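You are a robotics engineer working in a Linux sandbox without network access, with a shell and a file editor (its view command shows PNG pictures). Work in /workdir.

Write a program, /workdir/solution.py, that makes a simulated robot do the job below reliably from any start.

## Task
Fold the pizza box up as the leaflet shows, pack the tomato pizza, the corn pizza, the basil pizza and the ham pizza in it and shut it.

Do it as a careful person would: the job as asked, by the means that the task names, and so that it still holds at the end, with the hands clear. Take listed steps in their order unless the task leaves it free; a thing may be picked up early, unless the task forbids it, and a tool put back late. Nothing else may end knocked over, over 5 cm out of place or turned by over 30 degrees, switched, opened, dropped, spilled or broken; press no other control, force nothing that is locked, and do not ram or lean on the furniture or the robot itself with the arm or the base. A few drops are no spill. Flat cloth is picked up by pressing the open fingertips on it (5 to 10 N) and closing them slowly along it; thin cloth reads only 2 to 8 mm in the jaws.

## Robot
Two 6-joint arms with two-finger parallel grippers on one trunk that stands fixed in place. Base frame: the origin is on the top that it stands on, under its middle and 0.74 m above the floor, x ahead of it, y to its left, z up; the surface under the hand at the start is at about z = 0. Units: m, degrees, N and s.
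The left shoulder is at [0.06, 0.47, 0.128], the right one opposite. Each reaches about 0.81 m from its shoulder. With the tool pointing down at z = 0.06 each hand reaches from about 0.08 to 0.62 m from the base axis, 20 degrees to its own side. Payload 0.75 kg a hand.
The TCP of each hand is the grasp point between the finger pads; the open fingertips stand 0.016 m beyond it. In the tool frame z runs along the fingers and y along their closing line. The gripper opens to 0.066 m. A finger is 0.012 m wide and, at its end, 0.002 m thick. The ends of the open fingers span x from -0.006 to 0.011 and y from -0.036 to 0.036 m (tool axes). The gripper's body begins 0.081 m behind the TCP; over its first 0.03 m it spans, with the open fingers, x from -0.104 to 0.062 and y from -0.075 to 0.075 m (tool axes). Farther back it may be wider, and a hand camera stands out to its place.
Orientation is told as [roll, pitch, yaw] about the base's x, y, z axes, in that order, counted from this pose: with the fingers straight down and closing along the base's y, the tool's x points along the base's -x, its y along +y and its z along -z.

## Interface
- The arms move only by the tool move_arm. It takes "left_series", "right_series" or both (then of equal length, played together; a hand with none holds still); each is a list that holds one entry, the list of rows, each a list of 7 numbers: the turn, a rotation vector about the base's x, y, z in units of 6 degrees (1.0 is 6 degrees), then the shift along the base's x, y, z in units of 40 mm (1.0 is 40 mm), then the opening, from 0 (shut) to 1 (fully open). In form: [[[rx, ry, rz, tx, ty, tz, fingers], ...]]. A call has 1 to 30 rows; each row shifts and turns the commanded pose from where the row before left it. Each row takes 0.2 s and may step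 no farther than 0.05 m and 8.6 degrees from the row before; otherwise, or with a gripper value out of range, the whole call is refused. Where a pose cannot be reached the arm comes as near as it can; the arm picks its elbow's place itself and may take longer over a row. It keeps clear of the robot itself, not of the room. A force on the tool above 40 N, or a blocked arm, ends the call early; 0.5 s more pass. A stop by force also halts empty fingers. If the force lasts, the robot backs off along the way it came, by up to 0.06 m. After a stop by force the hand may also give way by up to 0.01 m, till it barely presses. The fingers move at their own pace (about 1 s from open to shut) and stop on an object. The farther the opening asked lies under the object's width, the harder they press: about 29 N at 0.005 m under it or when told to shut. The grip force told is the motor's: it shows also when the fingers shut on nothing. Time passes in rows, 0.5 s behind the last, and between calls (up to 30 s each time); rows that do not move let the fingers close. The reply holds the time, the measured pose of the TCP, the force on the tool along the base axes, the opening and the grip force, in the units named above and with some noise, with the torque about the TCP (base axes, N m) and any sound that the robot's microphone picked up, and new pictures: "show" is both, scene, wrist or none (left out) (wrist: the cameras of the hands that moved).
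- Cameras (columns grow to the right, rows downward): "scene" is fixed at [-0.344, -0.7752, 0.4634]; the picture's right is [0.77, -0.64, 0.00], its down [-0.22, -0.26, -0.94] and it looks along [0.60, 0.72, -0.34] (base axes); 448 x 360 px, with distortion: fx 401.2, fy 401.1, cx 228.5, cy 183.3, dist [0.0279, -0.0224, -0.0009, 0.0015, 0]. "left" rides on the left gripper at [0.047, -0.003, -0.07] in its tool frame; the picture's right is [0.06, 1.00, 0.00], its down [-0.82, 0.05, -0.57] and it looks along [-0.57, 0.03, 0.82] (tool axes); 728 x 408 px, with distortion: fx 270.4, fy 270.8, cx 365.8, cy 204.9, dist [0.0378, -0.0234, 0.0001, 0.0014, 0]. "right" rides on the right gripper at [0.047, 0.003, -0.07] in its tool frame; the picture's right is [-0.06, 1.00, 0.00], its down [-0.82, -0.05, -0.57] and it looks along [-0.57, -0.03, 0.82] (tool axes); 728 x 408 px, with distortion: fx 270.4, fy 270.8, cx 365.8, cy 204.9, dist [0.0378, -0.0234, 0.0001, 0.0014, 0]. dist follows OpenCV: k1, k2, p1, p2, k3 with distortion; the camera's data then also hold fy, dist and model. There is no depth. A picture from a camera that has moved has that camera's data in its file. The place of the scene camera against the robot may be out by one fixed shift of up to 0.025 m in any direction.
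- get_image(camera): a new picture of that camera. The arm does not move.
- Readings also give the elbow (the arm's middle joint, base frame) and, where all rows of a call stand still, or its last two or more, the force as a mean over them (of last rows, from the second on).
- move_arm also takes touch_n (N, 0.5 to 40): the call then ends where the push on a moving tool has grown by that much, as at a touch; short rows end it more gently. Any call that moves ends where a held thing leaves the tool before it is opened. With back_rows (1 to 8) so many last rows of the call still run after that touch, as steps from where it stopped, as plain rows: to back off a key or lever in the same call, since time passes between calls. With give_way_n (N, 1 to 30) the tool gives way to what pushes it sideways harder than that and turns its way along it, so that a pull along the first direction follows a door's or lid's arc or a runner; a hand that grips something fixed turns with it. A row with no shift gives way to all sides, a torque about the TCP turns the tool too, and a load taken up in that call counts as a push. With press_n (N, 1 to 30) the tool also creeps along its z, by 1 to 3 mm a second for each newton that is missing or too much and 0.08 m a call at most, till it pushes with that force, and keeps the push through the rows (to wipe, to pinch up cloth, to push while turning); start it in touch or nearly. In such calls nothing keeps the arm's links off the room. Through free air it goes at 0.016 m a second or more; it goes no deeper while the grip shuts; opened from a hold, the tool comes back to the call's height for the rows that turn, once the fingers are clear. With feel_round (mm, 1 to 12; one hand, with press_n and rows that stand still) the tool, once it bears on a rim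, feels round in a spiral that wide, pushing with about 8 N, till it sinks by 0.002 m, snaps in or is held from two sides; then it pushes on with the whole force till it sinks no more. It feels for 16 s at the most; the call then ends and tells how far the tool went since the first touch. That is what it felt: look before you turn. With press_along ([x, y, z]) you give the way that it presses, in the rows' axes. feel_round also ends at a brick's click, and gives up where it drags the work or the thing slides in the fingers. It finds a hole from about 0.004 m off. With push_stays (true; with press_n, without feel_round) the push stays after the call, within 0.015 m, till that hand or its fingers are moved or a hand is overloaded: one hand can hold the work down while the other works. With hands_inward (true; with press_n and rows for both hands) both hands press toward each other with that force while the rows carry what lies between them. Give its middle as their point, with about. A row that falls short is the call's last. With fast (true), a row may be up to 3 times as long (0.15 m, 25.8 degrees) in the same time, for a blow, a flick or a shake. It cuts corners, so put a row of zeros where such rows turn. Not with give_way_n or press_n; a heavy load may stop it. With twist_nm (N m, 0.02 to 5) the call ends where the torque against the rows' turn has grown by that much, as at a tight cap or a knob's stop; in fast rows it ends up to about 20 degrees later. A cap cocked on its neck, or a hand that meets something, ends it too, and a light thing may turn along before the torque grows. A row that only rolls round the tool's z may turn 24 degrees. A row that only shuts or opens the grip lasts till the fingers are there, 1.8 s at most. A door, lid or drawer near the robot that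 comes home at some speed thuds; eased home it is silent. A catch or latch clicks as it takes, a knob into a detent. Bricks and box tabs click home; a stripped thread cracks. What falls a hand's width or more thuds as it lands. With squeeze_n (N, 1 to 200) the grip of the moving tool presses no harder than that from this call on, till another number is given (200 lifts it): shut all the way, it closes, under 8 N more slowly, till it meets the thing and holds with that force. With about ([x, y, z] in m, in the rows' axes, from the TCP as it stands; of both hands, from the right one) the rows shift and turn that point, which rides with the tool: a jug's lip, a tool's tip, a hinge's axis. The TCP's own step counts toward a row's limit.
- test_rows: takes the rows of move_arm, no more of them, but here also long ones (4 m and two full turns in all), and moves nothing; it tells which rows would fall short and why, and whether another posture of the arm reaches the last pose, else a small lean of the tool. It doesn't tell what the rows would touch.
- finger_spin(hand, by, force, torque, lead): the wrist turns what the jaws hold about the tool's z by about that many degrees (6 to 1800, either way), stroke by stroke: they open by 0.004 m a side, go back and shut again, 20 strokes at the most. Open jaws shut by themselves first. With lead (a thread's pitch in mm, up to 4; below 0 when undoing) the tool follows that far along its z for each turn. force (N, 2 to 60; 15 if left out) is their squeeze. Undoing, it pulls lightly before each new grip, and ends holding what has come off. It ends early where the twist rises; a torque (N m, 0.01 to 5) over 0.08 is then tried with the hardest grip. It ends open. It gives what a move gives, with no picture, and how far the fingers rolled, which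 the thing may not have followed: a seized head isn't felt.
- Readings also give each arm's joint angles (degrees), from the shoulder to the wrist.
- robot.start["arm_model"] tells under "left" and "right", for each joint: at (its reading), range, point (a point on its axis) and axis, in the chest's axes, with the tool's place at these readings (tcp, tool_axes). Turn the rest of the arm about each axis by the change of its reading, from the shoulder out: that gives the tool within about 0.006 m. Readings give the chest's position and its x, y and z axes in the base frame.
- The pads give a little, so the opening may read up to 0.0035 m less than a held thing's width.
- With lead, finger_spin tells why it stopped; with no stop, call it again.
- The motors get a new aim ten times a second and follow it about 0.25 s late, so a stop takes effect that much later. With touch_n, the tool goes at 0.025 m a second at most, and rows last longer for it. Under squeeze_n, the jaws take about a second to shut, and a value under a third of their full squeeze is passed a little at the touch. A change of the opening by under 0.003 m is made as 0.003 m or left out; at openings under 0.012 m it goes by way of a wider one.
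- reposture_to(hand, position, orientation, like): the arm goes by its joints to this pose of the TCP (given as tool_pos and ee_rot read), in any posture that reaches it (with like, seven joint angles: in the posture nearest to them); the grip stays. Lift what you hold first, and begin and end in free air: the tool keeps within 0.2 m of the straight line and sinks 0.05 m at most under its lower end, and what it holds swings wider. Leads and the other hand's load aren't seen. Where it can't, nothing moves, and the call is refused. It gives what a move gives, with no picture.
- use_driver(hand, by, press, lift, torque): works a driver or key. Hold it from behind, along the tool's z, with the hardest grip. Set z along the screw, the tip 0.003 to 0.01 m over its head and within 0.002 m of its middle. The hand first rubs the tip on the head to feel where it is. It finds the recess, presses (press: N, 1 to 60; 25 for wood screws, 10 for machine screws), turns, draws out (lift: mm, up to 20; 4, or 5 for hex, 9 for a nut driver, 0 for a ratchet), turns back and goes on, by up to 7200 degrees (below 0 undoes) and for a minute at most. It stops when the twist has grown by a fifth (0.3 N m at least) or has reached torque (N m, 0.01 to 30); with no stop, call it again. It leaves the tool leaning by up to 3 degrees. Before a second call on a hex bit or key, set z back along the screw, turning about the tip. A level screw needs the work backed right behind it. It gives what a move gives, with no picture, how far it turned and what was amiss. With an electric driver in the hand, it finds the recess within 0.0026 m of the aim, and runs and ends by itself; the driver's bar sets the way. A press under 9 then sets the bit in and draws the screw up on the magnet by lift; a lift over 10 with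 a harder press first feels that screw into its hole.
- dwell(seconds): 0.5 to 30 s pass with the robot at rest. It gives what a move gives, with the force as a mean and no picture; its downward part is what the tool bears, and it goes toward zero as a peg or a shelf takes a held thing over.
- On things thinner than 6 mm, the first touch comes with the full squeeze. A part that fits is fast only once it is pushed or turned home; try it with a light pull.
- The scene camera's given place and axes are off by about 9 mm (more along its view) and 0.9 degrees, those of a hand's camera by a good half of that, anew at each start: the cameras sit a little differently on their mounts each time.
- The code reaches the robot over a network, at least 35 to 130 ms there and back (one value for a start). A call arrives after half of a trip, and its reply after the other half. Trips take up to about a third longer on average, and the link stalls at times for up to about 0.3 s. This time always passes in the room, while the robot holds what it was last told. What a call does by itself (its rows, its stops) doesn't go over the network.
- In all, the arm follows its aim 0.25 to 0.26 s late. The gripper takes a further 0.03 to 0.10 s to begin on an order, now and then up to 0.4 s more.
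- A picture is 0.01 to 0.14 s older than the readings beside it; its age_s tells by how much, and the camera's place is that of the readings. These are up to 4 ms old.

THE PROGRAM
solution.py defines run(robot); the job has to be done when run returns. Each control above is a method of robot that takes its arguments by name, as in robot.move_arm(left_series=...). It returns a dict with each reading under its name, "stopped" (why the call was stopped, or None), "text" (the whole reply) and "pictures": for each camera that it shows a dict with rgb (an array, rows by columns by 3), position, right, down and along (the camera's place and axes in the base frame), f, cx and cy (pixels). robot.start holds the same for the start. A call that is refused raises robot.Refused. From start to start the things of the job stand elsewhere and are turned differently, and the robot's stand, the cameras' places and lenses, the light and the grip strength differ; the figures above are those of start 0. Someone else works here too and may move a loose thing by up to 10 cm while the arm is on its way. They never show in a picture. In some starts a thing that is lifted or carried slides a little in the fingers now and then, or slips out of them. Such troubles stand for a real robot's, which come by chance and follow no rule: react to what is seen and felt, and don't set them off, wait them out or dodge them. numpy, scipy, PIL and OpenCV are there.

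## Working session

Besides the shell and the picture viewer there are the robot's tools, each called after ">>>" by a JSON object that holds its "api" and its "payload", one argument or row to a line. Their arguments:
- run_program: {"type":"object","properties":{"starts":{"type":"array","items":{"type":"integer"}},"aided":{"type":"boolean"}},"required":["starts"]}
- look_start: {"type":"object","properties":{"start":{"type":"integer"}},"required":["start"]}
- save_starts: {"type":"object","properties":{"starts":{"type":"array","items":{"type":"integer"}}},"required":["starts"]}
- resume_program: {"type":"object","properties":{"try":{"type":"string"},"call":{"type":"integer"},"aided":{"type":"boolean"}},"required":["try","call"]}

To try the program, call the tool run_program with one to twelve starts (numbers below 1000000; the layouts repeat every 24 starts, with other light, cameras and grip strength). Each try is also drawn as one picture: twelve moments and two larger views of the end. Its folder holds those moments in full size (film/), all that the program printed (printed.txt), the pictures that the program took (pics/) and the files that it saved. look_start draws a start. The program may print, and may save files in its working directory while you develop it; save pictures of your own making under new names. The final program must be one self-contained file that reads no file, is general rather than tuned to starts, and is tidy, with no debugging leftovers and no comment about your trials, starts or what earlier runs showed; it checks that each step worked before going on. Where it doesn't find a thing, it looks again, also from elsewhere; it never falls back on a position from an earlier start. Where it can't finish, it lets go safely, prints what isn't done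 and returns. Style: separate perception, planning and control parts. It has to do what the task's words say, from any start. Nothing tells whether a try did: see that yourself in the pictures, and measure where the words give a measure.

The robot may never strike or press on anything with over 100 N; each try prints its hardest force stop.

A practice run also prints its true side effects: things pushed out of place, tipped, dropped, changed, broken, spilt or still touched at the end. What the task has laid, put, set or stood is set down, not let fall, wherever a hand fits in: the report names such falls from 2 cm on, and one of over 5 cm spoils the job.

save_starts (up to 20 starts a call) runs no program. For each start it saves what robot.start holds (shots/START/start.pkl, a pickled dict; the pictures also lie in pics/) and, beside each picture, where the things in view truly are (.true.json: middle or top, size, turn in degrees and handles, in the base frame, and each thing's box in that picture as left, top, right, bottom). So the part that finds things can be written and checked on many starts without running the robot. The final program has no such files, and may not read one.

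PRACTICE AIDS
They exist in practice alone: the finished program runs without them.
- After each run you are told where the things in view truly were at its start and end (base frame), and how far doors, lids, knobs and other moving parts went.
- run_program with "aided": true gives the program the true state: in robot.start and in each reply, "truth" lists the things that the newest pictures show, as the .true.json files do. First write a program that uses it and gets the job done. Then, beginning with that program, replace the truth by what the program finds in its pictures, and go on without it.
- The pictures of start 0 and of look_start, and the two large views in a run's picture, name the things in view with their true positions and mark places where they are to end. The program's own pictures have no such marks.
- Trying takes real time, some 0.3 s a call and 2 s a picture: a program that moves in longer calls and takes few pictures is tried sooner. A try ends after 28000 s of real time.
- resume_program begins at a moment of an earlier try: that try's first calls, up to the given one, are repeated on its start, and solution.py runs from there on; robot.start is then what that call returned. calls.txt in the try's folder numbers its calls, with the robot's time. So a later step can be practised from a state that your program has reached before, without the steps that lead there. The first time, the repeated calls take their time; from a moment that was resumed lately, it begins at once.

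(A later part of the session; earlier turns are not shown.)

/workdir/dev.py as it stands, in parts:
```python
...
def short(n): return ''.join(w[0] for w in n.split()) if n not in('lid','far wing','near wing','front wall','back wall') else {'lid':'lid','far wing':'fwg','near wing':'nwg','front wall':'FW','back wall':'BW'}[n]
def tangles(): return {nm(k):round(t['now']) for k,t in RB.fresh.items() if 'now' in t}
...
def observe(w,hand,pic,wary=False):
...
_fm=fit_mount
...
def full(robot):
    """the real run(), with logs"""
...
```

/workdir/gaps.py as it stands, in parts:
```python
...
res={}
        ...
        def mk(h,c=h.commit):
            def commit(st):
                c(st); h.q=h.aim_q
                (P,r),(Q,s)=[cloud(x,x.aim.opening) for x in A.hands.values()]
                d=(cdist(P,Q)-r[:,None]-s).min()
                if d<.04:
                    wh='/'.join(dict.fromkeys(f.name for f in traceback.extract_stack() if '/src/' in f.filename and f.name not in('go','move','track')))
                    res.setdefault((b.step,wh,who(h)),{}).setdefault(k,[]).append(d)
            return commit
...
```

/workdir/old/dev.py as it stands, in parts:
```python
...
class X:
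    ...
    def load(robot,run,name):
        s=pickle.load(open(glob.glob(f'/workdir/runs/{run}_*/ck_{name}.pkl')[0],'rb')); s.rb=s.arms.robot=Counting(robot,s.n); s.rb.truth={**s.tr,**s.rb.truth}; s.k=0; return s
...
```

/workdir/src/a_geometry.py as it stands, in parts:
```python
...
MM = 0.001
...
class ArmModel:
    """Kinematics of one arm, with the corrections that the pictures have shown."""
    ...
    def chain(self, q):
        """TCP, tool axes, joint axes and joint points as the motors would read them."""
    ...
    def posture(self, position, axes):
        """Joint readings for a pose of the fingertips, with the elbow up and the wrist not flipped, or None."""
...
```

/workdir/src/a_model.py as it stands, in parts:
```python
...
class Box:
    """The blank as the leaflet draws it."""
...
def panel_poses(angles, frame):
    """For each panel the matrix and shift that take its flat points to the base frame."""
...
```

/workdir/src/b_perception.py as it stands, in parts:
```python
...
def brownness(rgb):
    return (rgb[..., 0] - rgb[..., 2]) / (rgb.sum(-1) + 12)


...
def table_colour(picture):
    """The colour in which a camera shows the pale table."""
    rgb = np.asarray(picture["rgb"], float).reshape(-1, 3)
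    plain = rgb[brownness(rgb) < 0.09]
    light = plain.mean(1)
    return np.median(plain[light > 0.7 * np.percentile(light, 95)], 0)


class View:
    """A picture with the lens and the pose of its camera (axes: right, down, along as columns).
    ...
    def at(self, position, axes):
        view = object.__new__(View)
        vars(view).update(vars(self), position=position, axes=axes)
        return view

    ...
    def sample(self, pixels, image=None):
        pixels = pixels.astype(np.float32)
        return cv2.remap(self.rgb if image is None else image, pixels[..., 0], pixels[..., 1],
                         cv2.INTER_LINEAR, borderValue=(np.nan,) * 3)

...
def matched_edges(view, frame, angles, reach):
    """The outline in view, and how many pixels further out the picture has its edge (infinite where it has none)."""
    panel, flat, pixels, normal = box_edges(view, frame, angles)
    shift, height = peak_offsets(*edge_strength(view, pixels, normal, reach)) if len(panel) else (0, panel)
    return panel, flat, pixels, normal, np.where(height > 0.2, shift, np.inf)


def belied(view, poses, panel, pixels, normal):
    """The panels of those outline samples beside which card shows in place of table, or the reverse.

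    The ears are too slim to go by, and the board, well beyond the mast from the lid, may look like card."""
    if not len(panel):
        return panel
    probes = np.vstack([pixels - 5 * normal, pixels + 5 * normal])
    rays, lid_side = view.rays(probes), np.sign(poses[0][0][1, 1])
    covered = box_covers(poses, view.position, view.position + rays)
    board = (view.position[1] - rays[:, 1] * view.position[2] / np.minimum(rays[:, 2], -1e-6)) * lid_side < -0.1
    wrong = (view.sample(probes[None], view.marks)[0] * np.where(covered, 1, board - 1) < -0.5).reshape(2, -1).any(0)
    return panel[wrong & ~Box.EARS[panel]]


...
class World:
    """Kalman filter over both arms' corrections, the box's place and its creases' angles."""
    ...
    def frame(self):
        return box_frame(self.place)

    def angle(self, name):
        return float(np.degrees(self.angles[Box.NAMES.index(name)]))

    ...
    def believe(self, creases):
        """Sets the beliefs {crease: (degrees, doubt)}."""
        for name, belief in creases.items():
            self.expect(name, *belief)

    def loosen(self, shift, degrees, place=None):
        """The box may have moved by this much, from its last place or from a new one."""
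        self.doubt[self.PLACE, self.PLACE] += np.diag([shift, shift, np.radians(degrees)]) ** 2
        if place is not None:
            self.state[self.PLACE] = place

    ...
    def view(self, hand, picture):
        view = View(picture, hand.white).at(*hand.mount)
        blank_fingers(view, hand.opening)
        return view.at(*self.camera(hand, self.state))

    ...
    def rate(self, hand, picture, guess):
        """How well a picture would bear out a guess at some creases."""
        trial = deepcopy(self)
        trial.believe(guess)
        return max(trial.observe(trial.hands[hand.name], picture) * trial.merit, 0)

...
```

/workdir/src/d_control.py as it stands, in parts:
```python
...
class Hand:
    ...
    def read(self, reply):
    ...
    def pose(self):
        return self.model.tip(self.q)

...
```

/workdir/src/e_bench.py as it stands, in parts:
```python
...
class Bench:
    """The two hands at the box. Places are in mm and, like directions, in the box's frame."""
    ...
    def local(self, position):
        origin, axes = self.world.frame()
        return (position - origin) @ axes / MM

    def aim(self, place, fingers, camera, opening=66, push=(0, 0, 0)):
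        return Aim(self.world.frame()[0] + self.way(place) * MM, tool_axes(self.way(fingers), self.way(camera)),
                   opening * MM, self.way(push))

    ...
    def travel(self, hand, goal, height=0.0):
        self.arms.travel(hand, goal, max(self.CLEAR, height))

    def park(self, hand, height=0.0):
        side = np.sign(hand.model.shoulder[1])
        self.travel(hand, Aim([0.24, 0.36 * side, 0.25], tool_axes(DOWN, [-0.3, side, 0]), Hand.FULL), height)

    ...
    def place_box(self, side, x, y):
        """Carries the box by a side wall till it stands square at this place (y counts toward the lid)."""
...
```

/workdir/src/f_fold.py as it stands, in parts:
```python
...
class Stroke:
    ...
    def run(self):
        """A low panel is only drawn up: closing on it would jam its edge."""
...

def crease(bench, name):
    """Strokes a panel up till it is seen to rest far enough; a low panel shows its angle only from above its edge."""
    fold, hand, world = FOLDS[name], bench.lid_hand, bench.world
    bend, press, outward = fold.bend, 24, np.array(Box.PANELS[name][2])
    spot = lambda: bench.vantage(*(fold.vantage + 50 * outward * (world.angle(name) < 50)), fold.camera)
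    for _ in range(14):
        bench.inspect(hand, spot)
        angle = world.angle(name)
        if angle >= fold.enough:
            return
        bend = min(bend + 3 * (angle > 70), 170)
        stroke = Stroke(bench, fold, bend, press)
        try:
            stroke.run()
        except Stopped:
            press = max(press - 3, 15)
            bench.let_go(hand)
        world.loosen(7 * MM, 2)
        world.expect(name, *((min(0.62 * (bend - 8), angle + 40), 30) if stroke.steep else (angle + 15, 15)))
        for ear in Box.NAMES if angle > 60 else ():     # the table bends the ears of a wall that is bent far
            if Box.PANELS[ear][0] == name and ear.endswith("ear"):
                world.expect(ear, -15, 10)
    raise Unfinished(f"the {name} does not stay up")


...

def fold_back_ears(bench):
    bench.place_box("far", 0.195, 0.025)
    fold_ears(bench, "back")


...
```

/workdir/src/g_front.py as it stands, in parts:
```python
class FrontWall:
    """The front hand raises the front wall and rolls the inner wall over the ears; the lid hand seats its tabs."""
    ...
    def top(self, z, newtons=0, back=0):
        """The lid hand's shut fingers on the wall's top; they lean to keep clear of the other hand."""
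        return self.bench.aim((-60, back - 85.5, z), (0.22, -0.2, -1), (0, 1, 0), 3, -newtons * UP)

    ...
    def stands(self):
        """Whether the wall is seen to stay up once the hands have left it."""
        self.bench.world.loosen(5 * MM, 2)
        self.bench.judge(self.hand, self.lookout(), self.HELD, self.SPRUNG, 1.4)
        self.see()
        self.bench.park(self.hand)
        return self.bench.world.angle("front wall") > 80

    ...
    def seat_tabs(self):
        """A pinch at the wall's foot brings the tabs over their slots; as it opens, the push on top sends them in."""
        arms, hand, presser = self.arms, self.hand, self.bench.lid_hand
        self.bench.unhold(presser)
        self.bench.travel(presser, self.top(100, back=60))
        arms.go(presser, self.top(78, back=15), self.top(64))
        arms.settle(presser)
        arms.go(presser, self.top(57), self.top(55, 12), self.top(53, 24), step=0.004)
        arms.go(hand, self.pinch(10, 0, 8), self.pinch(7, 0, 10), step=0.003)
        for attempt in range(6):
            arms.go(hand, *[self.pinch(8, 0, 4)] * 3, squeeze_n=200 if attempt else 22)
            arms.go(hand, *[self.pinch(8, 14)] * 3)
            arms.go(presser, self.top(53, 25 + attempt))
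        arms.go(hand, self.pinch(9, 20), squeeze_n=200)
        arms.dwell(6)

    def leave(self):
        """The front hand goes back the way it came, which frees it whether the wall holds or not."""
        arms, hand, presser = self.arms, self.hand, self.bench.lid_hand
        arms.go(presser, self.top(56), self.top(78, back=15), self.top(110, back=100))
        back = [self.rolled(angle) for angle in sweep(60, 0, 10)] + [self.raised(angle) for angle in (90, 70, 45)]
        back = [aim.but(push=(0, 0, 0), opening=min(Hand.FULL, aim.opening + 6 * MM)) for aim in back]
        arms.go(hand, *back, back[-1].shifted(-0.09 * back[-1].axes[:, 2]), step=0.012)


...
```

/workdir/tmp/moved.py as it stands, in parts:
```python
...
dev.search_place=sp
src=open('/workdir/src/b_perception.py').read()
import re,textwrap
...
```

```bash
cd /workdir && cat > replay.py <<'EOF'
"""feeds an unaided run's pictures to the perception"""
import sys,json; sys.path.insert(0,'/workdir')
import dev; from dev import *
from PIL import Image
World.observe=dev._observe; dev.fit_mount=dev._fm; dev.search_place=dev._sp; dev.log=print
class R:
    class Refused(Exception): pass
class Replay:
    def __init__(s,run):
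        s.run=f'/workdir/runs/{run}/pics/'; r=R(); r.start=pickle.load(open(f'/workdir/shots/{run.split("start")[1]}/start.pkl','rb')); s.b=dev.B=Bench(r); s.w=s.b.world; s.m={}
        for n,h in s.b.arms.hands.items():
            v=View(r.start['pictures'][n],np.ones(3)); p,m=h.model.chain(h.q)[:2]; s.m[n]=((v.position-p)@m,m.T@v.axes)
    def pic(s,k,opening=.066):
        f=glob.glob(s.run+'%03d_*.png'%k)[0]; pic=json.load(open(f[:-3]+'json')); pic['rgb']=np.array(Image.open(f).convert('RGB')); n=f.split('_')[-1][:-4]; h=s.b.arms.hands[n]
        v=View(pic,np.ones(3)); m=v.axes@s.m[n][1].T; p=v.position-m@s.m[n][0]; c=h.model.correction; h.model.correction=np.zeros(12)
        h.q=h.aim_q=h.model.posture(p+m@ArmModel.TIP,m); h.model.correction=c; h.opening=opening
        return h,pic
    def camera(s,white,a,b):
        h,p=s.pic(white); h.white=table_colour(p); shots=[]
        for k,o in ((a,.033),(b,.066)):
            h,p=s.pic(k,o); v=View(p,h.white); pos,ax=h.pose()
            mount=(shots[0][0].position,shots[0][0].axes) if shots else ((v.position-pos)@ax,ax.T@v.axes); shots.append((v.at(*mount),o))
        h.mount,q=dev._fm(shots); print('mount',q,h.white)
    def look(s,k,**o):
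        h,p=s.pic(k); r=s.w.observe(h,p,**o); print(k,r,s.w.merit,(s.w.place*[1000,1000,57.3]).round(),' '.join(f'{short(n)}={s.w.angle(n):.0f}' for n in Box.NAMES if abs(s.w.angle(n))>2)); return r
    def draw(s,w,k):
        h,pic=s.pic(k); h2=w.hands[h.name]; h2.q=h.q; v=w.view(h2,pic); a=np.ascontiguousarray(pic['rgb'][...,::-1]).copy(); a[v.marks>0]=a[v.marks>0]*.8+[0,30,50]; a[v.marks<0]=a[v.marks<0]*.8+[50,20,0]
        panel,_,px,nrm,shift=matched_edges(v,w.frame(),w.angles,3); poses=panel_poses(w.angles,w.frame())
        for i,p in enumerate(px):
            c=(0,255,0) if abs(shift[i])<1.5 else (0,0,255) if len(belied(v,poses,panel[i:i+1],px[i:i+1],nrm[i:i+1])) else (0,255,255)
            cv2.circle(a,tuple(np.round(p).astype(int)),1,c,-1)
        return a[::-1,::-1].copy()
EOF
cat > tmp/r140.py <<'EOF'
import sys; sys.path.insert(0,'/workdir')
from replay import *
r=Replay('105_start140'); w=r.w; r.b.lid_side=-1
r.camera(2,28,30)
w.loosen(.005,2,[.255,-.041,np.radians(-82)])
for k in (33,35,38): r.look(k)
w.believe({'near wall':(90,3),'far wall':(90,3),'near front ear':(90,3),'far front ear':(90,3),'near back ear':(-20,10),'far back ear':(-20,10),'inner wall':(80,8)})
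w.loosen(.01,3,[.195,-.085,-np.pi/2]); r.look(309); w.believe({'front wall':(20,10)}); r.look(319)
pickle.dump(r,open('/workdir/tmp/r140.pkl','wb'))
w.loosen(5*MM,2); ims=[]
for k in (377,443,508):
    for g in (FrontWall.HELD,FrontWall.SPRUNG):
        h,p=r.pic(k); t=deepcopy(w); t.believe(g); ok=t.observe(t.hands[h.name],p); print(k,ok,t.merit,t.place*[1000,1000,57.3],[round(t.angle(n)) for n in g]); ims.append(r.draw(t,k))
cv2.imwrite('/workdir/tmp/a.png',np.vstack([np.hstack(ims[i:i+2]) for i in range(0,4,2)]))
EOF
python3 tmp/r140.py
```

```text
mount 1.0 [198. 193. 178.]
33 True 107 [253. -45. -83.] 
35 True 109 [250. -44. -81.] 
38 True 132 [251. -43. -81.] 
309 True 134 [199. -79. -89.] iw=82 nw=87 nfe=90 nbe=-37 fw=91 ffe=90 fbe=-15
319 True 109 [199. -79. -89.] FW=21 iw=82 nw=87 nfe=90 nbe=-37 fw=91 ffe=90 fbe=-15
377 True 55 [202.5 -84.2 -88.8] [88, 90, 89]
377 True 79 [201.7 -86.1 -88.8] [50, 21, 82]
443 True 39 [204.7 -88.6 -89.5] [89, 90, 89]
443 True 68 [204.2 -89.9 -89.5] [49, 21, 83]
508 True 35 [205.8 -96.4 -90.7] [88, 90, 89]
508 True 69 [205.1 -98.8 -90.7] [50, 21, 83]
```

View /workdir/tmp/a.png

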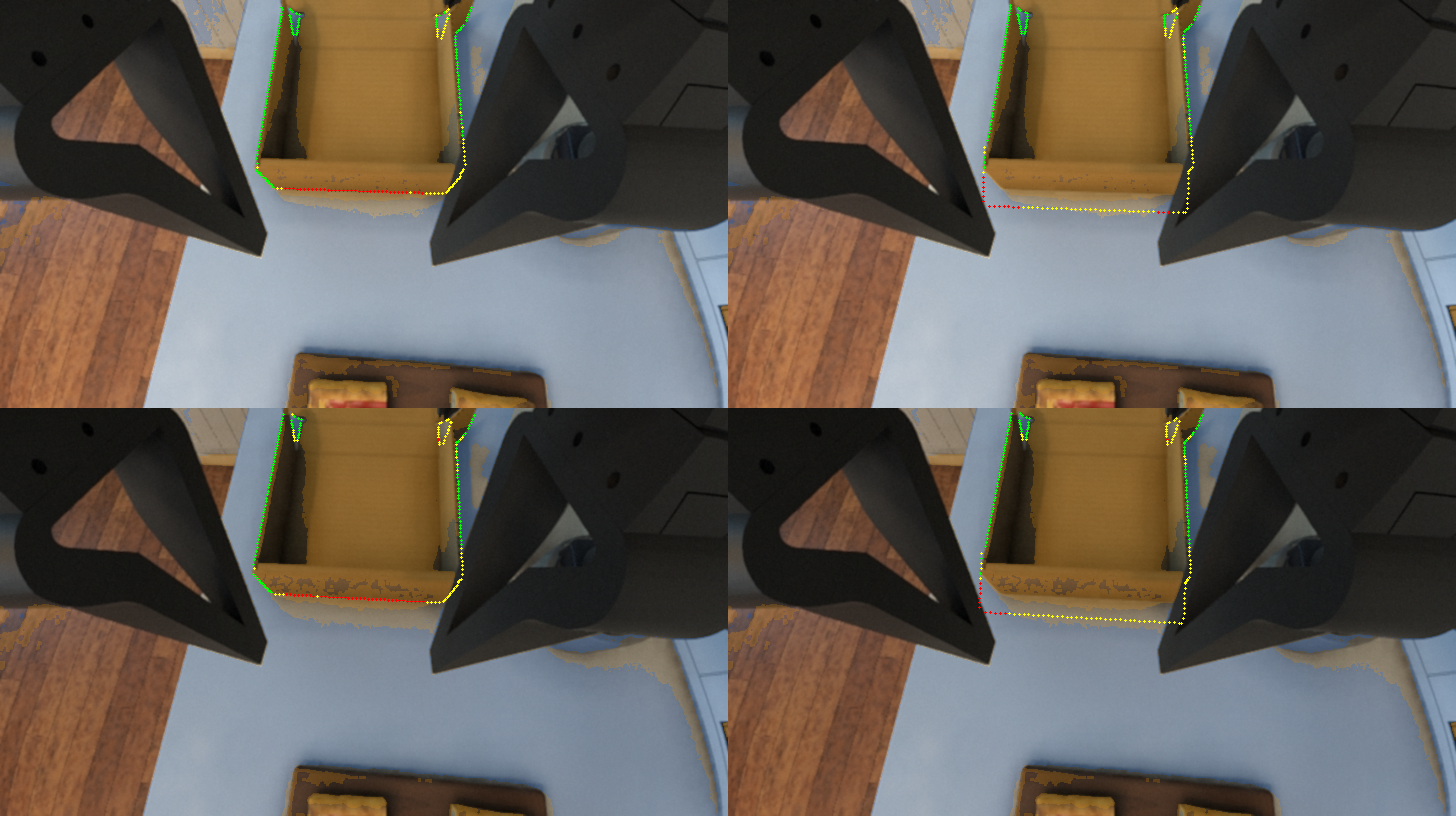

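```bash
cd /workdir && cat tmp/regress.py off.py; ls runs/*/look*.pkl | wc -l; ls -d runs/10[0-4]_* runs/09[6-9]_*; cat > tmp/r140b.py <<'EOF'
import sys; sys.path.insert(0,'/workdir')
from replay import *
r=pickle.load(open('/workdir/tmp/r140.pkl','rb'))
for k in (377,443):
    h,p=r.pic(k); v=View(p,h.white); im=v.rgb[::-1,::-1]
    for x in (300,360,420):
        c=im[160:230:4,x-2:x+3].mean(1); print(k,x,(brownness(c)*100).round().astype(int)); print('       ',c.mean(1).round().astype(int))
EOF
python3 tmp/r140b.py
```

```text
import sys; sys.path.insert(0,'/workdir')
import off; from off import *
for r in sys.argv[1:]:
    run=sorted(glob.glob(f'/workdir/runs/{r}'))[-1]; out=[]; n=0; E=[]
    for f in sorted(glob.glob(run+'/look*.pkl')):
        k=int(f[-7:-4]); w,h,pic=load(run,k); a0=w.angles; ok=dev._observe(w,h,pic); n+=1; T=tangles()
        odd=[f'{short(m)}={round(w.angle(m))}/{T[m]}' for m in T if m in Box.NAMES and abs(T[m]-w.angle(m))>8 and abs(w.angle(m)-np.degrees(a0[Box.NAMES.index(m)]))>3]
        if 'pizza box' in dev.RB.fresh and k>7: E.append(dev.B.local(np.array(dev.RB.fresh['pizza box']['centre']))[:2])
        if not ok or odd: out.append(f"{k}{'' if ok else 'FAIL'} {' '.join(odd)}")
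    print(r,n,out,'err',np.round(np.mean(np.abs(E),0),2))
"""replays saved looks offline: python3 off.py RUN 7-12 [true]"""
import sys; sys.path.insert(0,'/workdir')
import dev; from dev import *
def load(run,k):
    w,name,pic,T,side=pickle.load(open(f'{run}/look{k:03d}.pkl','rb'))
    w.contradicted=[]; w.handled=getattr(w,"handled",set(Box.NAMES[1:])); B=dev.B=object.__new__(Bench); B.world=w; B.lid_side=side; B.lid_hand,B.front_hand=list(w.hands.values())[::int(side)]
    dev.RB=type('R',(),{'fresh':T,'n':0}); return w,w.hands[name],pic
if __name__=='__main__':
    run=sorted(glob.glob(f'/workdir/runs/{sys.argv[1]}'))[-1]; ims=[]
    ks=[k for p in sys.argv[2].split(',') for k in range(int(p.split('-')[0]),int(p.split('-')[-1])+1)]
    for k in ks:
        if not os.path.exists(f'{run}/look{k:03d}.pkl'): continue
        w,h,pic=load(run,k); t=time.time(); r=dev._observe(w,h,pic,len(sys.argv)>3); t=time.time()-t; T=tangles()
        print(k,r,w.contradicted,boxerr(),' '.join(f"{short(n)}={round(w.angle(n))}/{T[n]}" for n in Box.NAMES if n in T and (abs(T[n])>1 or abs(w.angle(n))>1.5)),f'{t:.1f}s')
        im=np.ascontiguousarray(pic['rgb'][...,::-1]).copy()
        for p in box_edges(w.view(h,pic),w.frame(),w.angles)[2]: cv2.circle(im,tuple(np.round(p).astype(int)),1,(0,0,255),-1)
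        ims.append(im[::-1,::-1])
    while len(ims)%2: ims.append(ims[0]*0)
    cv2.imwrite('/workdir/tmp/a.png',np.vstack([np.hstack(ims[i:i+2]) for i in range(0,min(len(ims),8),2)]))
3076
runs/096_start25
runs/096_start28
runs/096_start30
runs/096_start41
runs/097_start1
runs/097_start11
runs/097_start12
runs/097_start19
runs/097_start20
runs/097_start23
runs/097_start25
runs/097_start8
runs/098_start1
runs/098_start12
runs/098_start14
runs/098_start18
runs/098_start19
runs/098_start2
runs/098_start23
runs/098_start4
runs/098_start5
runs/098_start7
runs/099_start18
runs/100_start49
runs/100_start53
runs/100_start54
runs/100_start58
runs/100_start61
runs/100_start64
runs/100_start65
runs/100_start66
runs/100_start70
runs/101_start0
runs/102_start64
runs/102_start70
runs/102_start72
runs/102_start75
runs/102_start81
runs/102_start82
runs/102_start87
runs/102_start93
runs/103_start0
runs/104_start75
377 300 [15 17 19 20 20 19 19 17  7  6  5  5  4  4  3  3  3  3]
        [ 68  90  88  92  89  85  76  71 103 116 125 132 139 142 146 149 155 160]
377 360 [16 17 17 19 20 20 20 19 10  7  6  6  5  5  4  4  4  4]
        [ 70  83  86  84  88  83  77  68  89 102 114 123 130 134 137 142 144 147]
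377 420 [15 12 12 15 18 19 19 20 17  7  6  5  5  5  5  4  4  4]
        [ 59  67  74  75  81  77  74  67  64 100 109 120 126 130 133 137 139 141]
443 300 [16 17 20 20 20 20 19  8  7  6  5  5  4  4  3  3  3  3]
        [ 74  74  75  75  69  65  60  82  92 103 107 112 116 119 122 124 130 134]
443 360 [17 18 19 20 21 20 20 18  8  7  6  6  5  5  4  4  4  4]
        [ 61  72  70  72  69  67  60  56  81  92  98 104 110 112 116 118 123 127]
443 420 [16 13 12 17 19 20 20 20 14  7  6  6  5  5  4  4  4  4]
        [ 48  55  60  61  67  63  61  56  59  80  90  99 105 109 112 114 119 120]
```

```bash
cd /workdir && python3 - <<'EOF'
def sub(f,a,b):
    s=open(f).read(); assert s.count(a)==1,(f,a,s.count(a)); open(f,'w').write(s.replace(a,b))
sub('src/b_perception.py','''    The ears are too slim to go by, and the board, well beyond the mast from the lid, may look like card."""
''','''    The ears are too slim to go by. Table that a wall tints may look like card, and so may the board,
    which lies well beyond the mast from the lid."""
''')
sub('src/b_perception.py','''    wrong = (view.sample(probes[None], view.marks)[0] * np.where(covered, 1, board - 1) < -0.5).reshape(2, -1).any(0)
    return panel[wrong & ~Box.EARS[panel]]
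''','''    marks, brown = view.sample(probes[None], view.marks)[0], brownness(view.sample(probes[None])[0]) > 0.1
    wrong = np.where(covered, marks < -0.5, (marks > 0.5) & brown & ~board)
    return panel[wrong.reshape(2, -1).any(0) & ~Box.EARS[panel]]
''')
EOF
cat > tmp/held.py <<'EOF'
import sys; sys.path.insert(0,'/workdir')
import off; from off import *
World.observe=dev._observe
for f in sorted(glob.glob('/workdir/runs/09[3-9]*/look*.pkl')+glob.glob('/workdir/runs/10[0-4]*/look*.pkl')):
    run,k=os.path.dirname(f),int(f[-7:-4])
    try: w,h,pic=load(run,k)
    except Exception as e: continue
    T=tangles()
    if h is not dev.B.front_hand or T.get('front wall',0)<35 or T.get('back wall',0)>5 or np.abs(dev.B.local(h.pose()[0])-[0,-170,150]).max()>25: continue
    out=[]
    for g in (FrontWall.HELD,FrontWall.SPRUNG):
        w,h,pic=load(run,k); w.merit=0; w.loosen(3*MM,1); out.append(w.rate(h,pic,g))
    print(os.path.basename(run),k,[T.get(m) for m in g],out,'' if (1.4*out[0]>=out[1])==(T['front wall']>80) else 'WRONG',flush=True)
EOF
python3 tmp/r140.py | tail -6; time python3 tmp/held.py
```

```text
377 True 121 [202.5 -84.2 -88.8] [88, 90, 89]
377 True 81 [201.7 -86.1 -88.8] [50, 21, 82]
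443 True 105 [204.7 -88.6 -89.5] [89, 90, 89]
443 True 72 [204.2 -89.9 -89.5] [49, 21, 83]
508 True 105 [205.8 -96.4 -90.7] [88, 90, 89]
508 True 71 [205.1 -98.8 -90.7] [50, 21, 83]
095_start32 32 [90, 93, 86] [146, 96] 
095_start41 42 [89, 93, 87] [121, 101] 
097_start1 47 [89, 90, 89] [109, 83] 
097_start11 39 [89, 92, 87] [117, 63] 
097_start12 32 [49, 0, 78] [64, 144] 
097_start12 34 [49, 0, 78] [55, 138] 
097_start12 36 [49, 0, 78] [55, 130] 
097_start12 38 [49, 0, 78] [66, 150] 
097_start12 40 [49, 0, 78] [71, 148] 
097_start12 42 [49, 0, 78] [75, 152] 
097_start12 48 [49, 0, 78] [56, 155] 
097_start12 50 [49, 0, 78] [52, 137] 
097_start12 52 [49, 0, 78] [53, 124] 
097_start12 54 [49, 0, 78] [72, 151] 
097_start12 56 [49, 0, 78] [64, 143] 
097_start12 58 [49, 0, 78] [61, 142] 
097_start12 61 [49, 0, 78] [37, 131] 
097_start12 63 [49, 0, 78] [65, 143] 
097_start12 65 [49, 0, 78] [49, 150] 
097_start12 67 [49, 0, 78] [63, 146] 
097_start12 69 [49, 0, 78] [34, 121] 
097_start12 71 [49, 0, 78] [72, 145] 
097_start19 36 [50, 2, 81] [70, 125] 
097_start19 38 [50, 2, 81] [74, 138] 
097_start19 40 [50, 2, 81] [76, 136] 
097_start19 43 [49, 2, 81] [33, 106] 
097_start19 44 [89, 93, 87] [142, 0] 
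097_start20 35 [89, 88, 91] [149, 146] 
097_start25 36 [89, 92, 87] [173, 164] 
097_start8 35 [44, 28, 67] [76, 158] 
097_start8 40 [44, 28, 67] [57, 118] 
097_start8 41 [90, 79, 100] [135, 109] 
098_start1 36 [89, 88, 91] [145, 0] 
098_start1 45 [89, 88, 91] [96, 85] 
098_start1 48 [89, 93, 86] [98, 90] 
098_start12 35 [89, 92, 87] [157, 152] 
098_start12 37 [89, 92, 87] [161, 158] 
098_start12 40 [89, 93, 86] [154, 129] 
098_start12 46 [89, 93, 86] [145, 152] 
098_start12 49 [90, 94, 86] [158, 138] 
098_start12 53 [90, 94, 86] [148, 148] 
098_start12 56 [90, 93, 86] [160, 141] 
098_start14 37 [89, 92, 87] [157, 118] 
098_start18 35 [89, 91, 88] [129, 94] 
098_start19 36 [89, 90, 90] [138, 115] 
098_start19 38 [89, 90, 90] [133, 95] 
098_start19 41 [89, 92, 87] [142, 102] 
098_start19 52 [89, 92, 87] [118, 87] 
098_start19 55 [89, 93, 86] [125, 86] 
098_start2 35 [89, 92, 87] [125, 105] 
098_start23 38 [90, 93, 86] [90, 71] 
098_start4 39 [89, 92, 87] [111, 72] 
098_start5 35 [89, 90, 89] [120, 99] 
098_start5 37 [89, 90, 89] [120, 99] 
098_start5 40 [90, 94, 86] [113, 87] 
098_start5 45 [90, 94, 86] [119, 92] 
098_start5 48 [90, 93, 86] [108, 71] 
098_start5 63 [89, 93, 86] [109, 73] 
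098_start5 66 [89, 94, 86] [108, 77] 
098_start5 68 [90, 94, 86] [109, 78] 
098_start5 78 [89, 93, 86] [99, 92] 
098_start5 81 [90, 95, 85] [113, 104] 
098_start5 83 [89, 93, 86] [123, 94] 
098_start5 86 [90, 95, 85] [115, 91] 
098_start5 88 [89, 93, 86] [132, 110] 
098_start5 91 [90, 95, 85] [120, 94] 
098_start7 35 [89, 92, 87] [124, 91] 
100_start49 34 [90, 82, 98] [145, 129] 
100_start53 35 [90, 82, 97] [149, 131] 
100_start54 33 [90, 79, 100] [126, 71] 
100_start58 36 [90, 81, 98] [147, 134] 
100_start61 34 [90, 80, 100] [161, 164] 
100_start65 35 [89, 86, 94] [141, 129] 
100_start66 34 [90, 81, 98] [127, 114] 
102_start64 36 [89, 93, 86] [141, 39] 
102_start70 35 [89, 92, 87] [145, 131] 
102_start70 36 [89, 92, 87] [146, 177] 
102_start70 37 [89, 92, 87] [198, 0] 
102_start70 38 [89, 92, 87] [148, 185] 
102_start70 40 [89, 92, 87] [141, 139] 
102_start70 41 [89, 93, 86] [159, 151] 
102_start70 43 [89, 93, 86] [166, 157] 
102_start70 44 [90, 93, 86] [164, 152] 
102_start72 31 [89, 93, 86] [145, 114] 
102_start75 35 [90, 93, 86] [149, 0] 
102_start81 34 [90, 81, 98] [177, 152] 
102_start82 35 [89, 92, 87] [147, 109] 
102_start87 35 [89, 92, 87] [150, 38] 
102_start93 35 [89, 92, 87] [133, 114] 
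real	2m7.388s
user	1m33.730s
sys	0m12.864s
```

```bash
cd /workdir && python3 - <<'EOF'
def sub(f,a,b):
    s=open(f).read(); assert s.count(a)==1,(f,a,s.count(a)); open(f,'w').write(s.replace(a,b))
sub('src/f_fold.py','''def fold_back_ears(bench):
    bench.place_box("far", 0.195, 0.025)
''','''def make_room_for_lid(bench):
    bench.place_box("far", 0.195, 0.025)
    bench.park(bench.lid_hand)


def fold_back_ears(bench):
    make_room_for_lid(bench)
''')
sub('src/f_fold.py','''        crease(bench, name)
    bench.place_box("far", 0.195, 0.025)
''','''        crease(bench, name)
    make_room_for_lid(bench)
''')
sub('src/g_front.py','self.top(78, back=15), self.top(110, back=100))','self.top(78, back=15), self.top(110, back=100), self.top(130, back=190))')
sub('src/g_front.py','self.SPRUNG, 1.4)','self.SPRUNG, 1.5)')
s=open('gaps.py').read().replace("                    res.setdefault","                    if os.environ.get('V') and os.environ['V'] in wh: D=cdist(P,Q)-r[:,None]-s; i,j=np.unravel_index(D.argmin(),D.shape); print(wh,who(h),b.local(h.aim.position).round(),round(d*1000),b.local(P[i]).round(),b.local(Q[j]).round(),i,j)\n                    res.setdefault")
open('gaps.py','w').write(s)
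EOF
V=seat_tabs/ python3 gaps.py 0; python3 - <<'EOF'
import sys; sys.path.insert(0,'/workdir')
EOF
```

```text
roll_front_wall/seat_tabs/unhold L [-0. 60.  3.] 25 [ 75.  12. 140.] [ 73. -13. 139.] 16 89
roll_front_wall/seat_tabs/unhold L [-0. 60.  3.] 25 [ 75.  12. 140.] [ 73. -13. 139.] 16 89
roll_front_wall/seat_tabs/unhold L [-0. 60.  3.] 25 [ 75.  12. 140.] [ 73. -13. 139.] 16 89
roll_front_wall/seat_tabs/unhold L [-0. 60.  3.] 25 [ 75.  12. 140.] [ 73. -13. 139.] 16 89
roll_front_wall/seat_tabs/unhold L [-0. 60.  3.] 25 [ 75.  12. 140.] [ 73. -13. 139.] 16 89
roll_front_wall/seat_tabs/unhold L [-0. 60.  3.] 25 [ 75.  12. 140.] [ 73. -13. 139.] 16 89
roll_front_wall/seat_tabs/unhold L [-0. 60.  3.] 25 [ 75.  12. 140.] [ 73. -13. 139.] 16 89
roll_front_wall/seat_tabs/unhold L [-0. 60. 30.] 37 [ 75.  12. 167.] [ 73. -13. 139.] 16 89
roll_front_wall/seat_tabs/travel L [-15.  39. 110.] 24 [ 58. -25. 242.] [ 52. -88. 228.] 16 185
roll_front_wall/seat_tabs/travel L [-23.  28. 110.] 8 [ 47. -42. 240.] [ 52. -88. 228.] 16 185
roll_front_wall/seat_tabs/travel L [-30.  17. 110.] -6 [ 37. -59. 238.] [ 52. -88. 228.] 16 185
roll_front_wall/seat_tabs/travel L [-38.   7. 110.] -8 [ 25. -74. 238.] [ 52. -88. 228.] 16 185
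roll_front_wall/seat_tabs/travel L [-45.  -4. 110.] -3 [ 13. -88. 237.] [  43. -111.  238.] 16 187
roll_front_wall/seat_tabs/travel L [-52. -15. 110.] 3 [   1. -101.  238.] [  43. -111.  238.] 16 187
roll_front_wall/seat_tabs/travel L [-60. -26. 110.] 11 [ -12. -113.  239.] [  33. -135.  247.] 16 188
roll_front_wall/seat_tabs/travel L [-60. -26. 100.] 13 [ -12. -113.  229.] [  33. -135.  247.] 16 188
(2, 'fold_front_ears/fold_ears/turn_ear', 'F') {0: 3}
(2, 'fold_front_ears/fold_ears/inspect/look_from/travel', 'F') {0: 31}
(2, 'fold_front_ears/fold_ears/turn_ear/travel', 'F') {0: 37}
(4, 'roll_front_wall/roll_over', 'F') {0: 19}
(4, 'roll_front_wall/seat_tabs/unhold', 'L') {0: 25}
(4, 'roll_front_wall/seat_tabs/travel', 'L') {0: -8}
(4, 'roll_front_wall/seat_tabs', 'L') {0: 7}
(4, 'roll_front_wall/seat_tabs', 'F') {0: 14}
(4, 'roll_front_wall/leave', 'L') {0: 6}
(5, 'fold_back_ears/fold_ears/inspect/look_from/travel', 'L') {0: 30}
(5, 'fold_back_ears/fold_ears/turn_ear/travel', 'L') {0: 17}
(5, 'fold_back_ears/fold_ears/turn_ear', 'L') {0: 2}
(5, 'fold_back_ears/fold_ears/park/travel', 'L') {0: 34}
(7, 'raise_back_wall/push_up', 'L') {0: 40}
(7, 'raise_back_wall/let_back', 'L') {0: 40}
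```

```bash
cd /workdir && python3 - <<'EOF'
def sub(f,a,b):
    s=open(f).read(); assert s.count(a)==1,(f,a,s.count(a)); open(f,'w').write(s.replace(a,b))
sub('src/g_front.py','self.bench.travel(presser, self.top(100, back=60))','self.bench.travel(presser, self.top(110, back=130))')
sub('src/g_front.py','self.top(78, back=15), self.top(110, back=100), self.top(130, back=190))','self.top(78, back=15), self.top(120, back=170))')
EOF
V=turn_ear python3 gaps.py 0 | awk 'NR%12==0 || /^\(/' ; python3 mock.py
```

```text
fold_front_ears/fold_ears/turn_ear F [  80. -128.   31.] 25 [ 19.  12. 140.] [ 22. -10. 128.] 10 16
fold_front_ears/fold_ears/turn_ear F [ 45. -94.  31.] 28 [ 75.  12. 140.] [ 79. -13. 128.] 16 70
fold_front_ears/fold_ears/turn_ear F [ 67. -51.  31.] 12 [ 75.  27. 166.] [ 74.  17. 158.] 17 157
fold_front_ears/fold_ears/turn_ear F [ 47. -77.  31.] 14 [ 19.  12. 140.] [ 11.  11. 128.] 10 160
fold_front_ears/fold_ears/turn_ear F [ -96. -128.   32.] 32 [-75.  12. 140.] [-89. -14. 129.] 0 12
fold_front_ears/fold_ears/turn_ear F [ -57. -117.   31.] 13 [-75.  12. 140.] [-80.  12. 128.] 0 0
fold_front_ears/fold_ears/turn_ear F [-49. -69.  31.] 10 [-19.  30. 130.] [-22.  29. 121.] 24 144
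fold_front_ears/fold_ears/turn_ear F [-61. -56.  31.] 4 [-75.  48. 120.] [-77.  45. 120.] 36 144
fold_back_ears/fold_ears/turn_ear/travel L [ 50. 150. 135.] 35 [ 69.  19. 197.] [ 75.   3. 166.] 10 1
fold_back_ears/fold_ears/turn_ear L [ 96. 125.  32.] 14 [ 68.  20. 129.] [ 75.  18. 140.] 8 0
fold_back_ears/fold_ears/turn_ear L [ 54. 109.  31.] 12 [ 86.  -2. 128.] [ 75.  -0. 130.] 18 18
fold_back_ears/fold_ears/turn_ear L [56. 64. 31.] 3 [ 75. -18. 158.] [ 75. -15. 156.] 127 19
fold_back_ears/fold_ears/turn_ear L [57. 64. 31.] 3 [ 37.  -2. 128.] [ 37.  -0. 130.] 148 22
fold_back_ears/fold_ears/turn_ear/travel L [-62. 144. 129.] 36 [-74.  16. 200.] [-75.   3. 166.] 6 17
fold_back_ears/fold_ears/turn_ear L [-92. 126.  32.] 11 [-75.  19. 129.] [-75.  18. 140.] 8 16
fold_back_ears/fold_ears/turn_ear L [-52. 105.  31.] 9 [-77.   8. 128.] [-75.  -0. 130.] 52 34
fold_back_ears/fold_ears/turn_ear L [-59.  61.  31.] 5 [-58. -20. 158.] [-56. -15. 156.] 159 33
fold_back_ears/fold_ears/turn_ear L [-54.  67.  31.] 2 [-55.  -1. 128.] [-56.  -0. 130.] 140 32
(2, 'fold_front_ears/fold_ears/turn_ear', 'F') {0: 3}
(2, 'fold_front_ears/fold_ears/inspect/look_from/travel', 'F') {0: 31}
(2, 'fold_front_ears/fold_ears/turn_ear/travel', 'F') {0: 37}
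(4, 'roll_front_wall/roll_over', 'F') {0: 19}
(4, 'roll_front_wall/seat_tabs/unhold', 'L') {0: 25}
(4, 'roll_front_wall/seat_tabs/travel', 'L') {0: 24}
(4, 'roll_front_wall/seat_tabs', 'L') {0: 7}
(4, 'roll_front_wall/seat_tabs', 'F') {0: 14}
(4, 'roll_front_wall/leave', 'L') {0: 6}
(4, 'roll_front_wall/stands/judge/travel', 'F') {0: 26}
(4, 'roll_front_wall/stands/see/inspect/look_from/travel', 'F') {0: 28}
(4, 'roll_front_wall/stands/park/travel', 'F') {0: 28}
(5, 'fold_back_ears/fold_ears/inspect/look_from/travel', 'L') {0: 30}
(5, 'fold_back_ears/fold_ears/turn_ear/travel', 'L') {0: 17}
(5, 'fold_back_ears/fold_ears/turn_ear', 'L') {0: 2}
(5, 'fold_back_ears/fold_ears/park/travel', 'L') {0: 34}
(7, 'raise_back_wall/push_up', 'L') {0: 40}
(7, 'raise_back_wall/let_back', 'L') {0: 40}
```

```bash
cd /workdir && cat > solution.py <<'EOF'
import sys; sys.path.insert(0,'/workdir')
import dev
def run(robot): dev.full(robot)
EOF
cat sm.py
```

```text
"""compact summary of a run's logs: python3 sm.py 094 [start]"""
import sys,glob,re
for run in sorted(glob.glob('/workdir/runs/%s*%s/'%(sys.argv[1],'_start'+sys.argv[2] if sys.argv[2:] else ''))):
    print('=====',run.split('/')[-2]); out=''; last={}; pos=None
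    for l in open(run+'log.txt'):
        l=l.rstrip()
        if l.startswith('##'): m=re.match(r'## (\d+).*call (\d+)',l); out+=f'\n#{m[1]} c{m[2]}:'
        elif l.startswith(' look'):
            m=re.match(r' look (\d+) c(\d+) (\w) (FAIL)? *\[ *(-?\d+) +(-?\d+)\] (-?\d+) (err \[.*?\] -?\d+)?( TILT \S+)?(.*)',l)
            if m[4]: out+=f' FAIL@{m[1]}{m[3]}'
            if m[9]: out+=m[9]
            p=int(m[5]),int(m[6]),int(m[7])
            if pos is None or max(abs(p[0]-pos[0]),abs(p[1]-pos[1]))>9 or abs(p[2]-pos[2])>4: out+=f' @{m[1]}({p[0]},{p[1]},{p[2]})'; pos=p
            for n,e,t in re.findall(r'(\w+)=(-?\d+)(?:/(-?\d+))?',m[10]):
                e=int(e); t=int(t or e); o=last.get(n,(0,0))
                if (abs(t-o[1])>4 and t>-10) or (abs(e-t)>6 and abs(o[0]-o[1])<=6): out+=f' {n}={e}'+(f'/{t}' if abs(e-t)>2 else '')
                if abs(t-o[1])>4 or (abs(e-t)>6)!=(abs(o[0]-o[1])>6): last[n]=(e,t)
        elif l.startswith(' pizza'):
            m=re.match(r' pizza (\d+) c\d+ (\w+) (None|at \[ *(\S+)\. +(\S+)\.)',l); out+=f' {m[2][0]}'+('?' if m[3]=='None' else f'({m[4]},{m[5]})')
        elif l.startswith('  [call'):
            if 'click' in l: out+=' click'*l.count('click')
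            else: out+=' '+l.strip()[:130]
        elif l.startswith(('!!','end','    rate')) or 'holds' in l or 'snap' in l: out+='\n  '+l.strip()[:260]
    print(out.strip())
```

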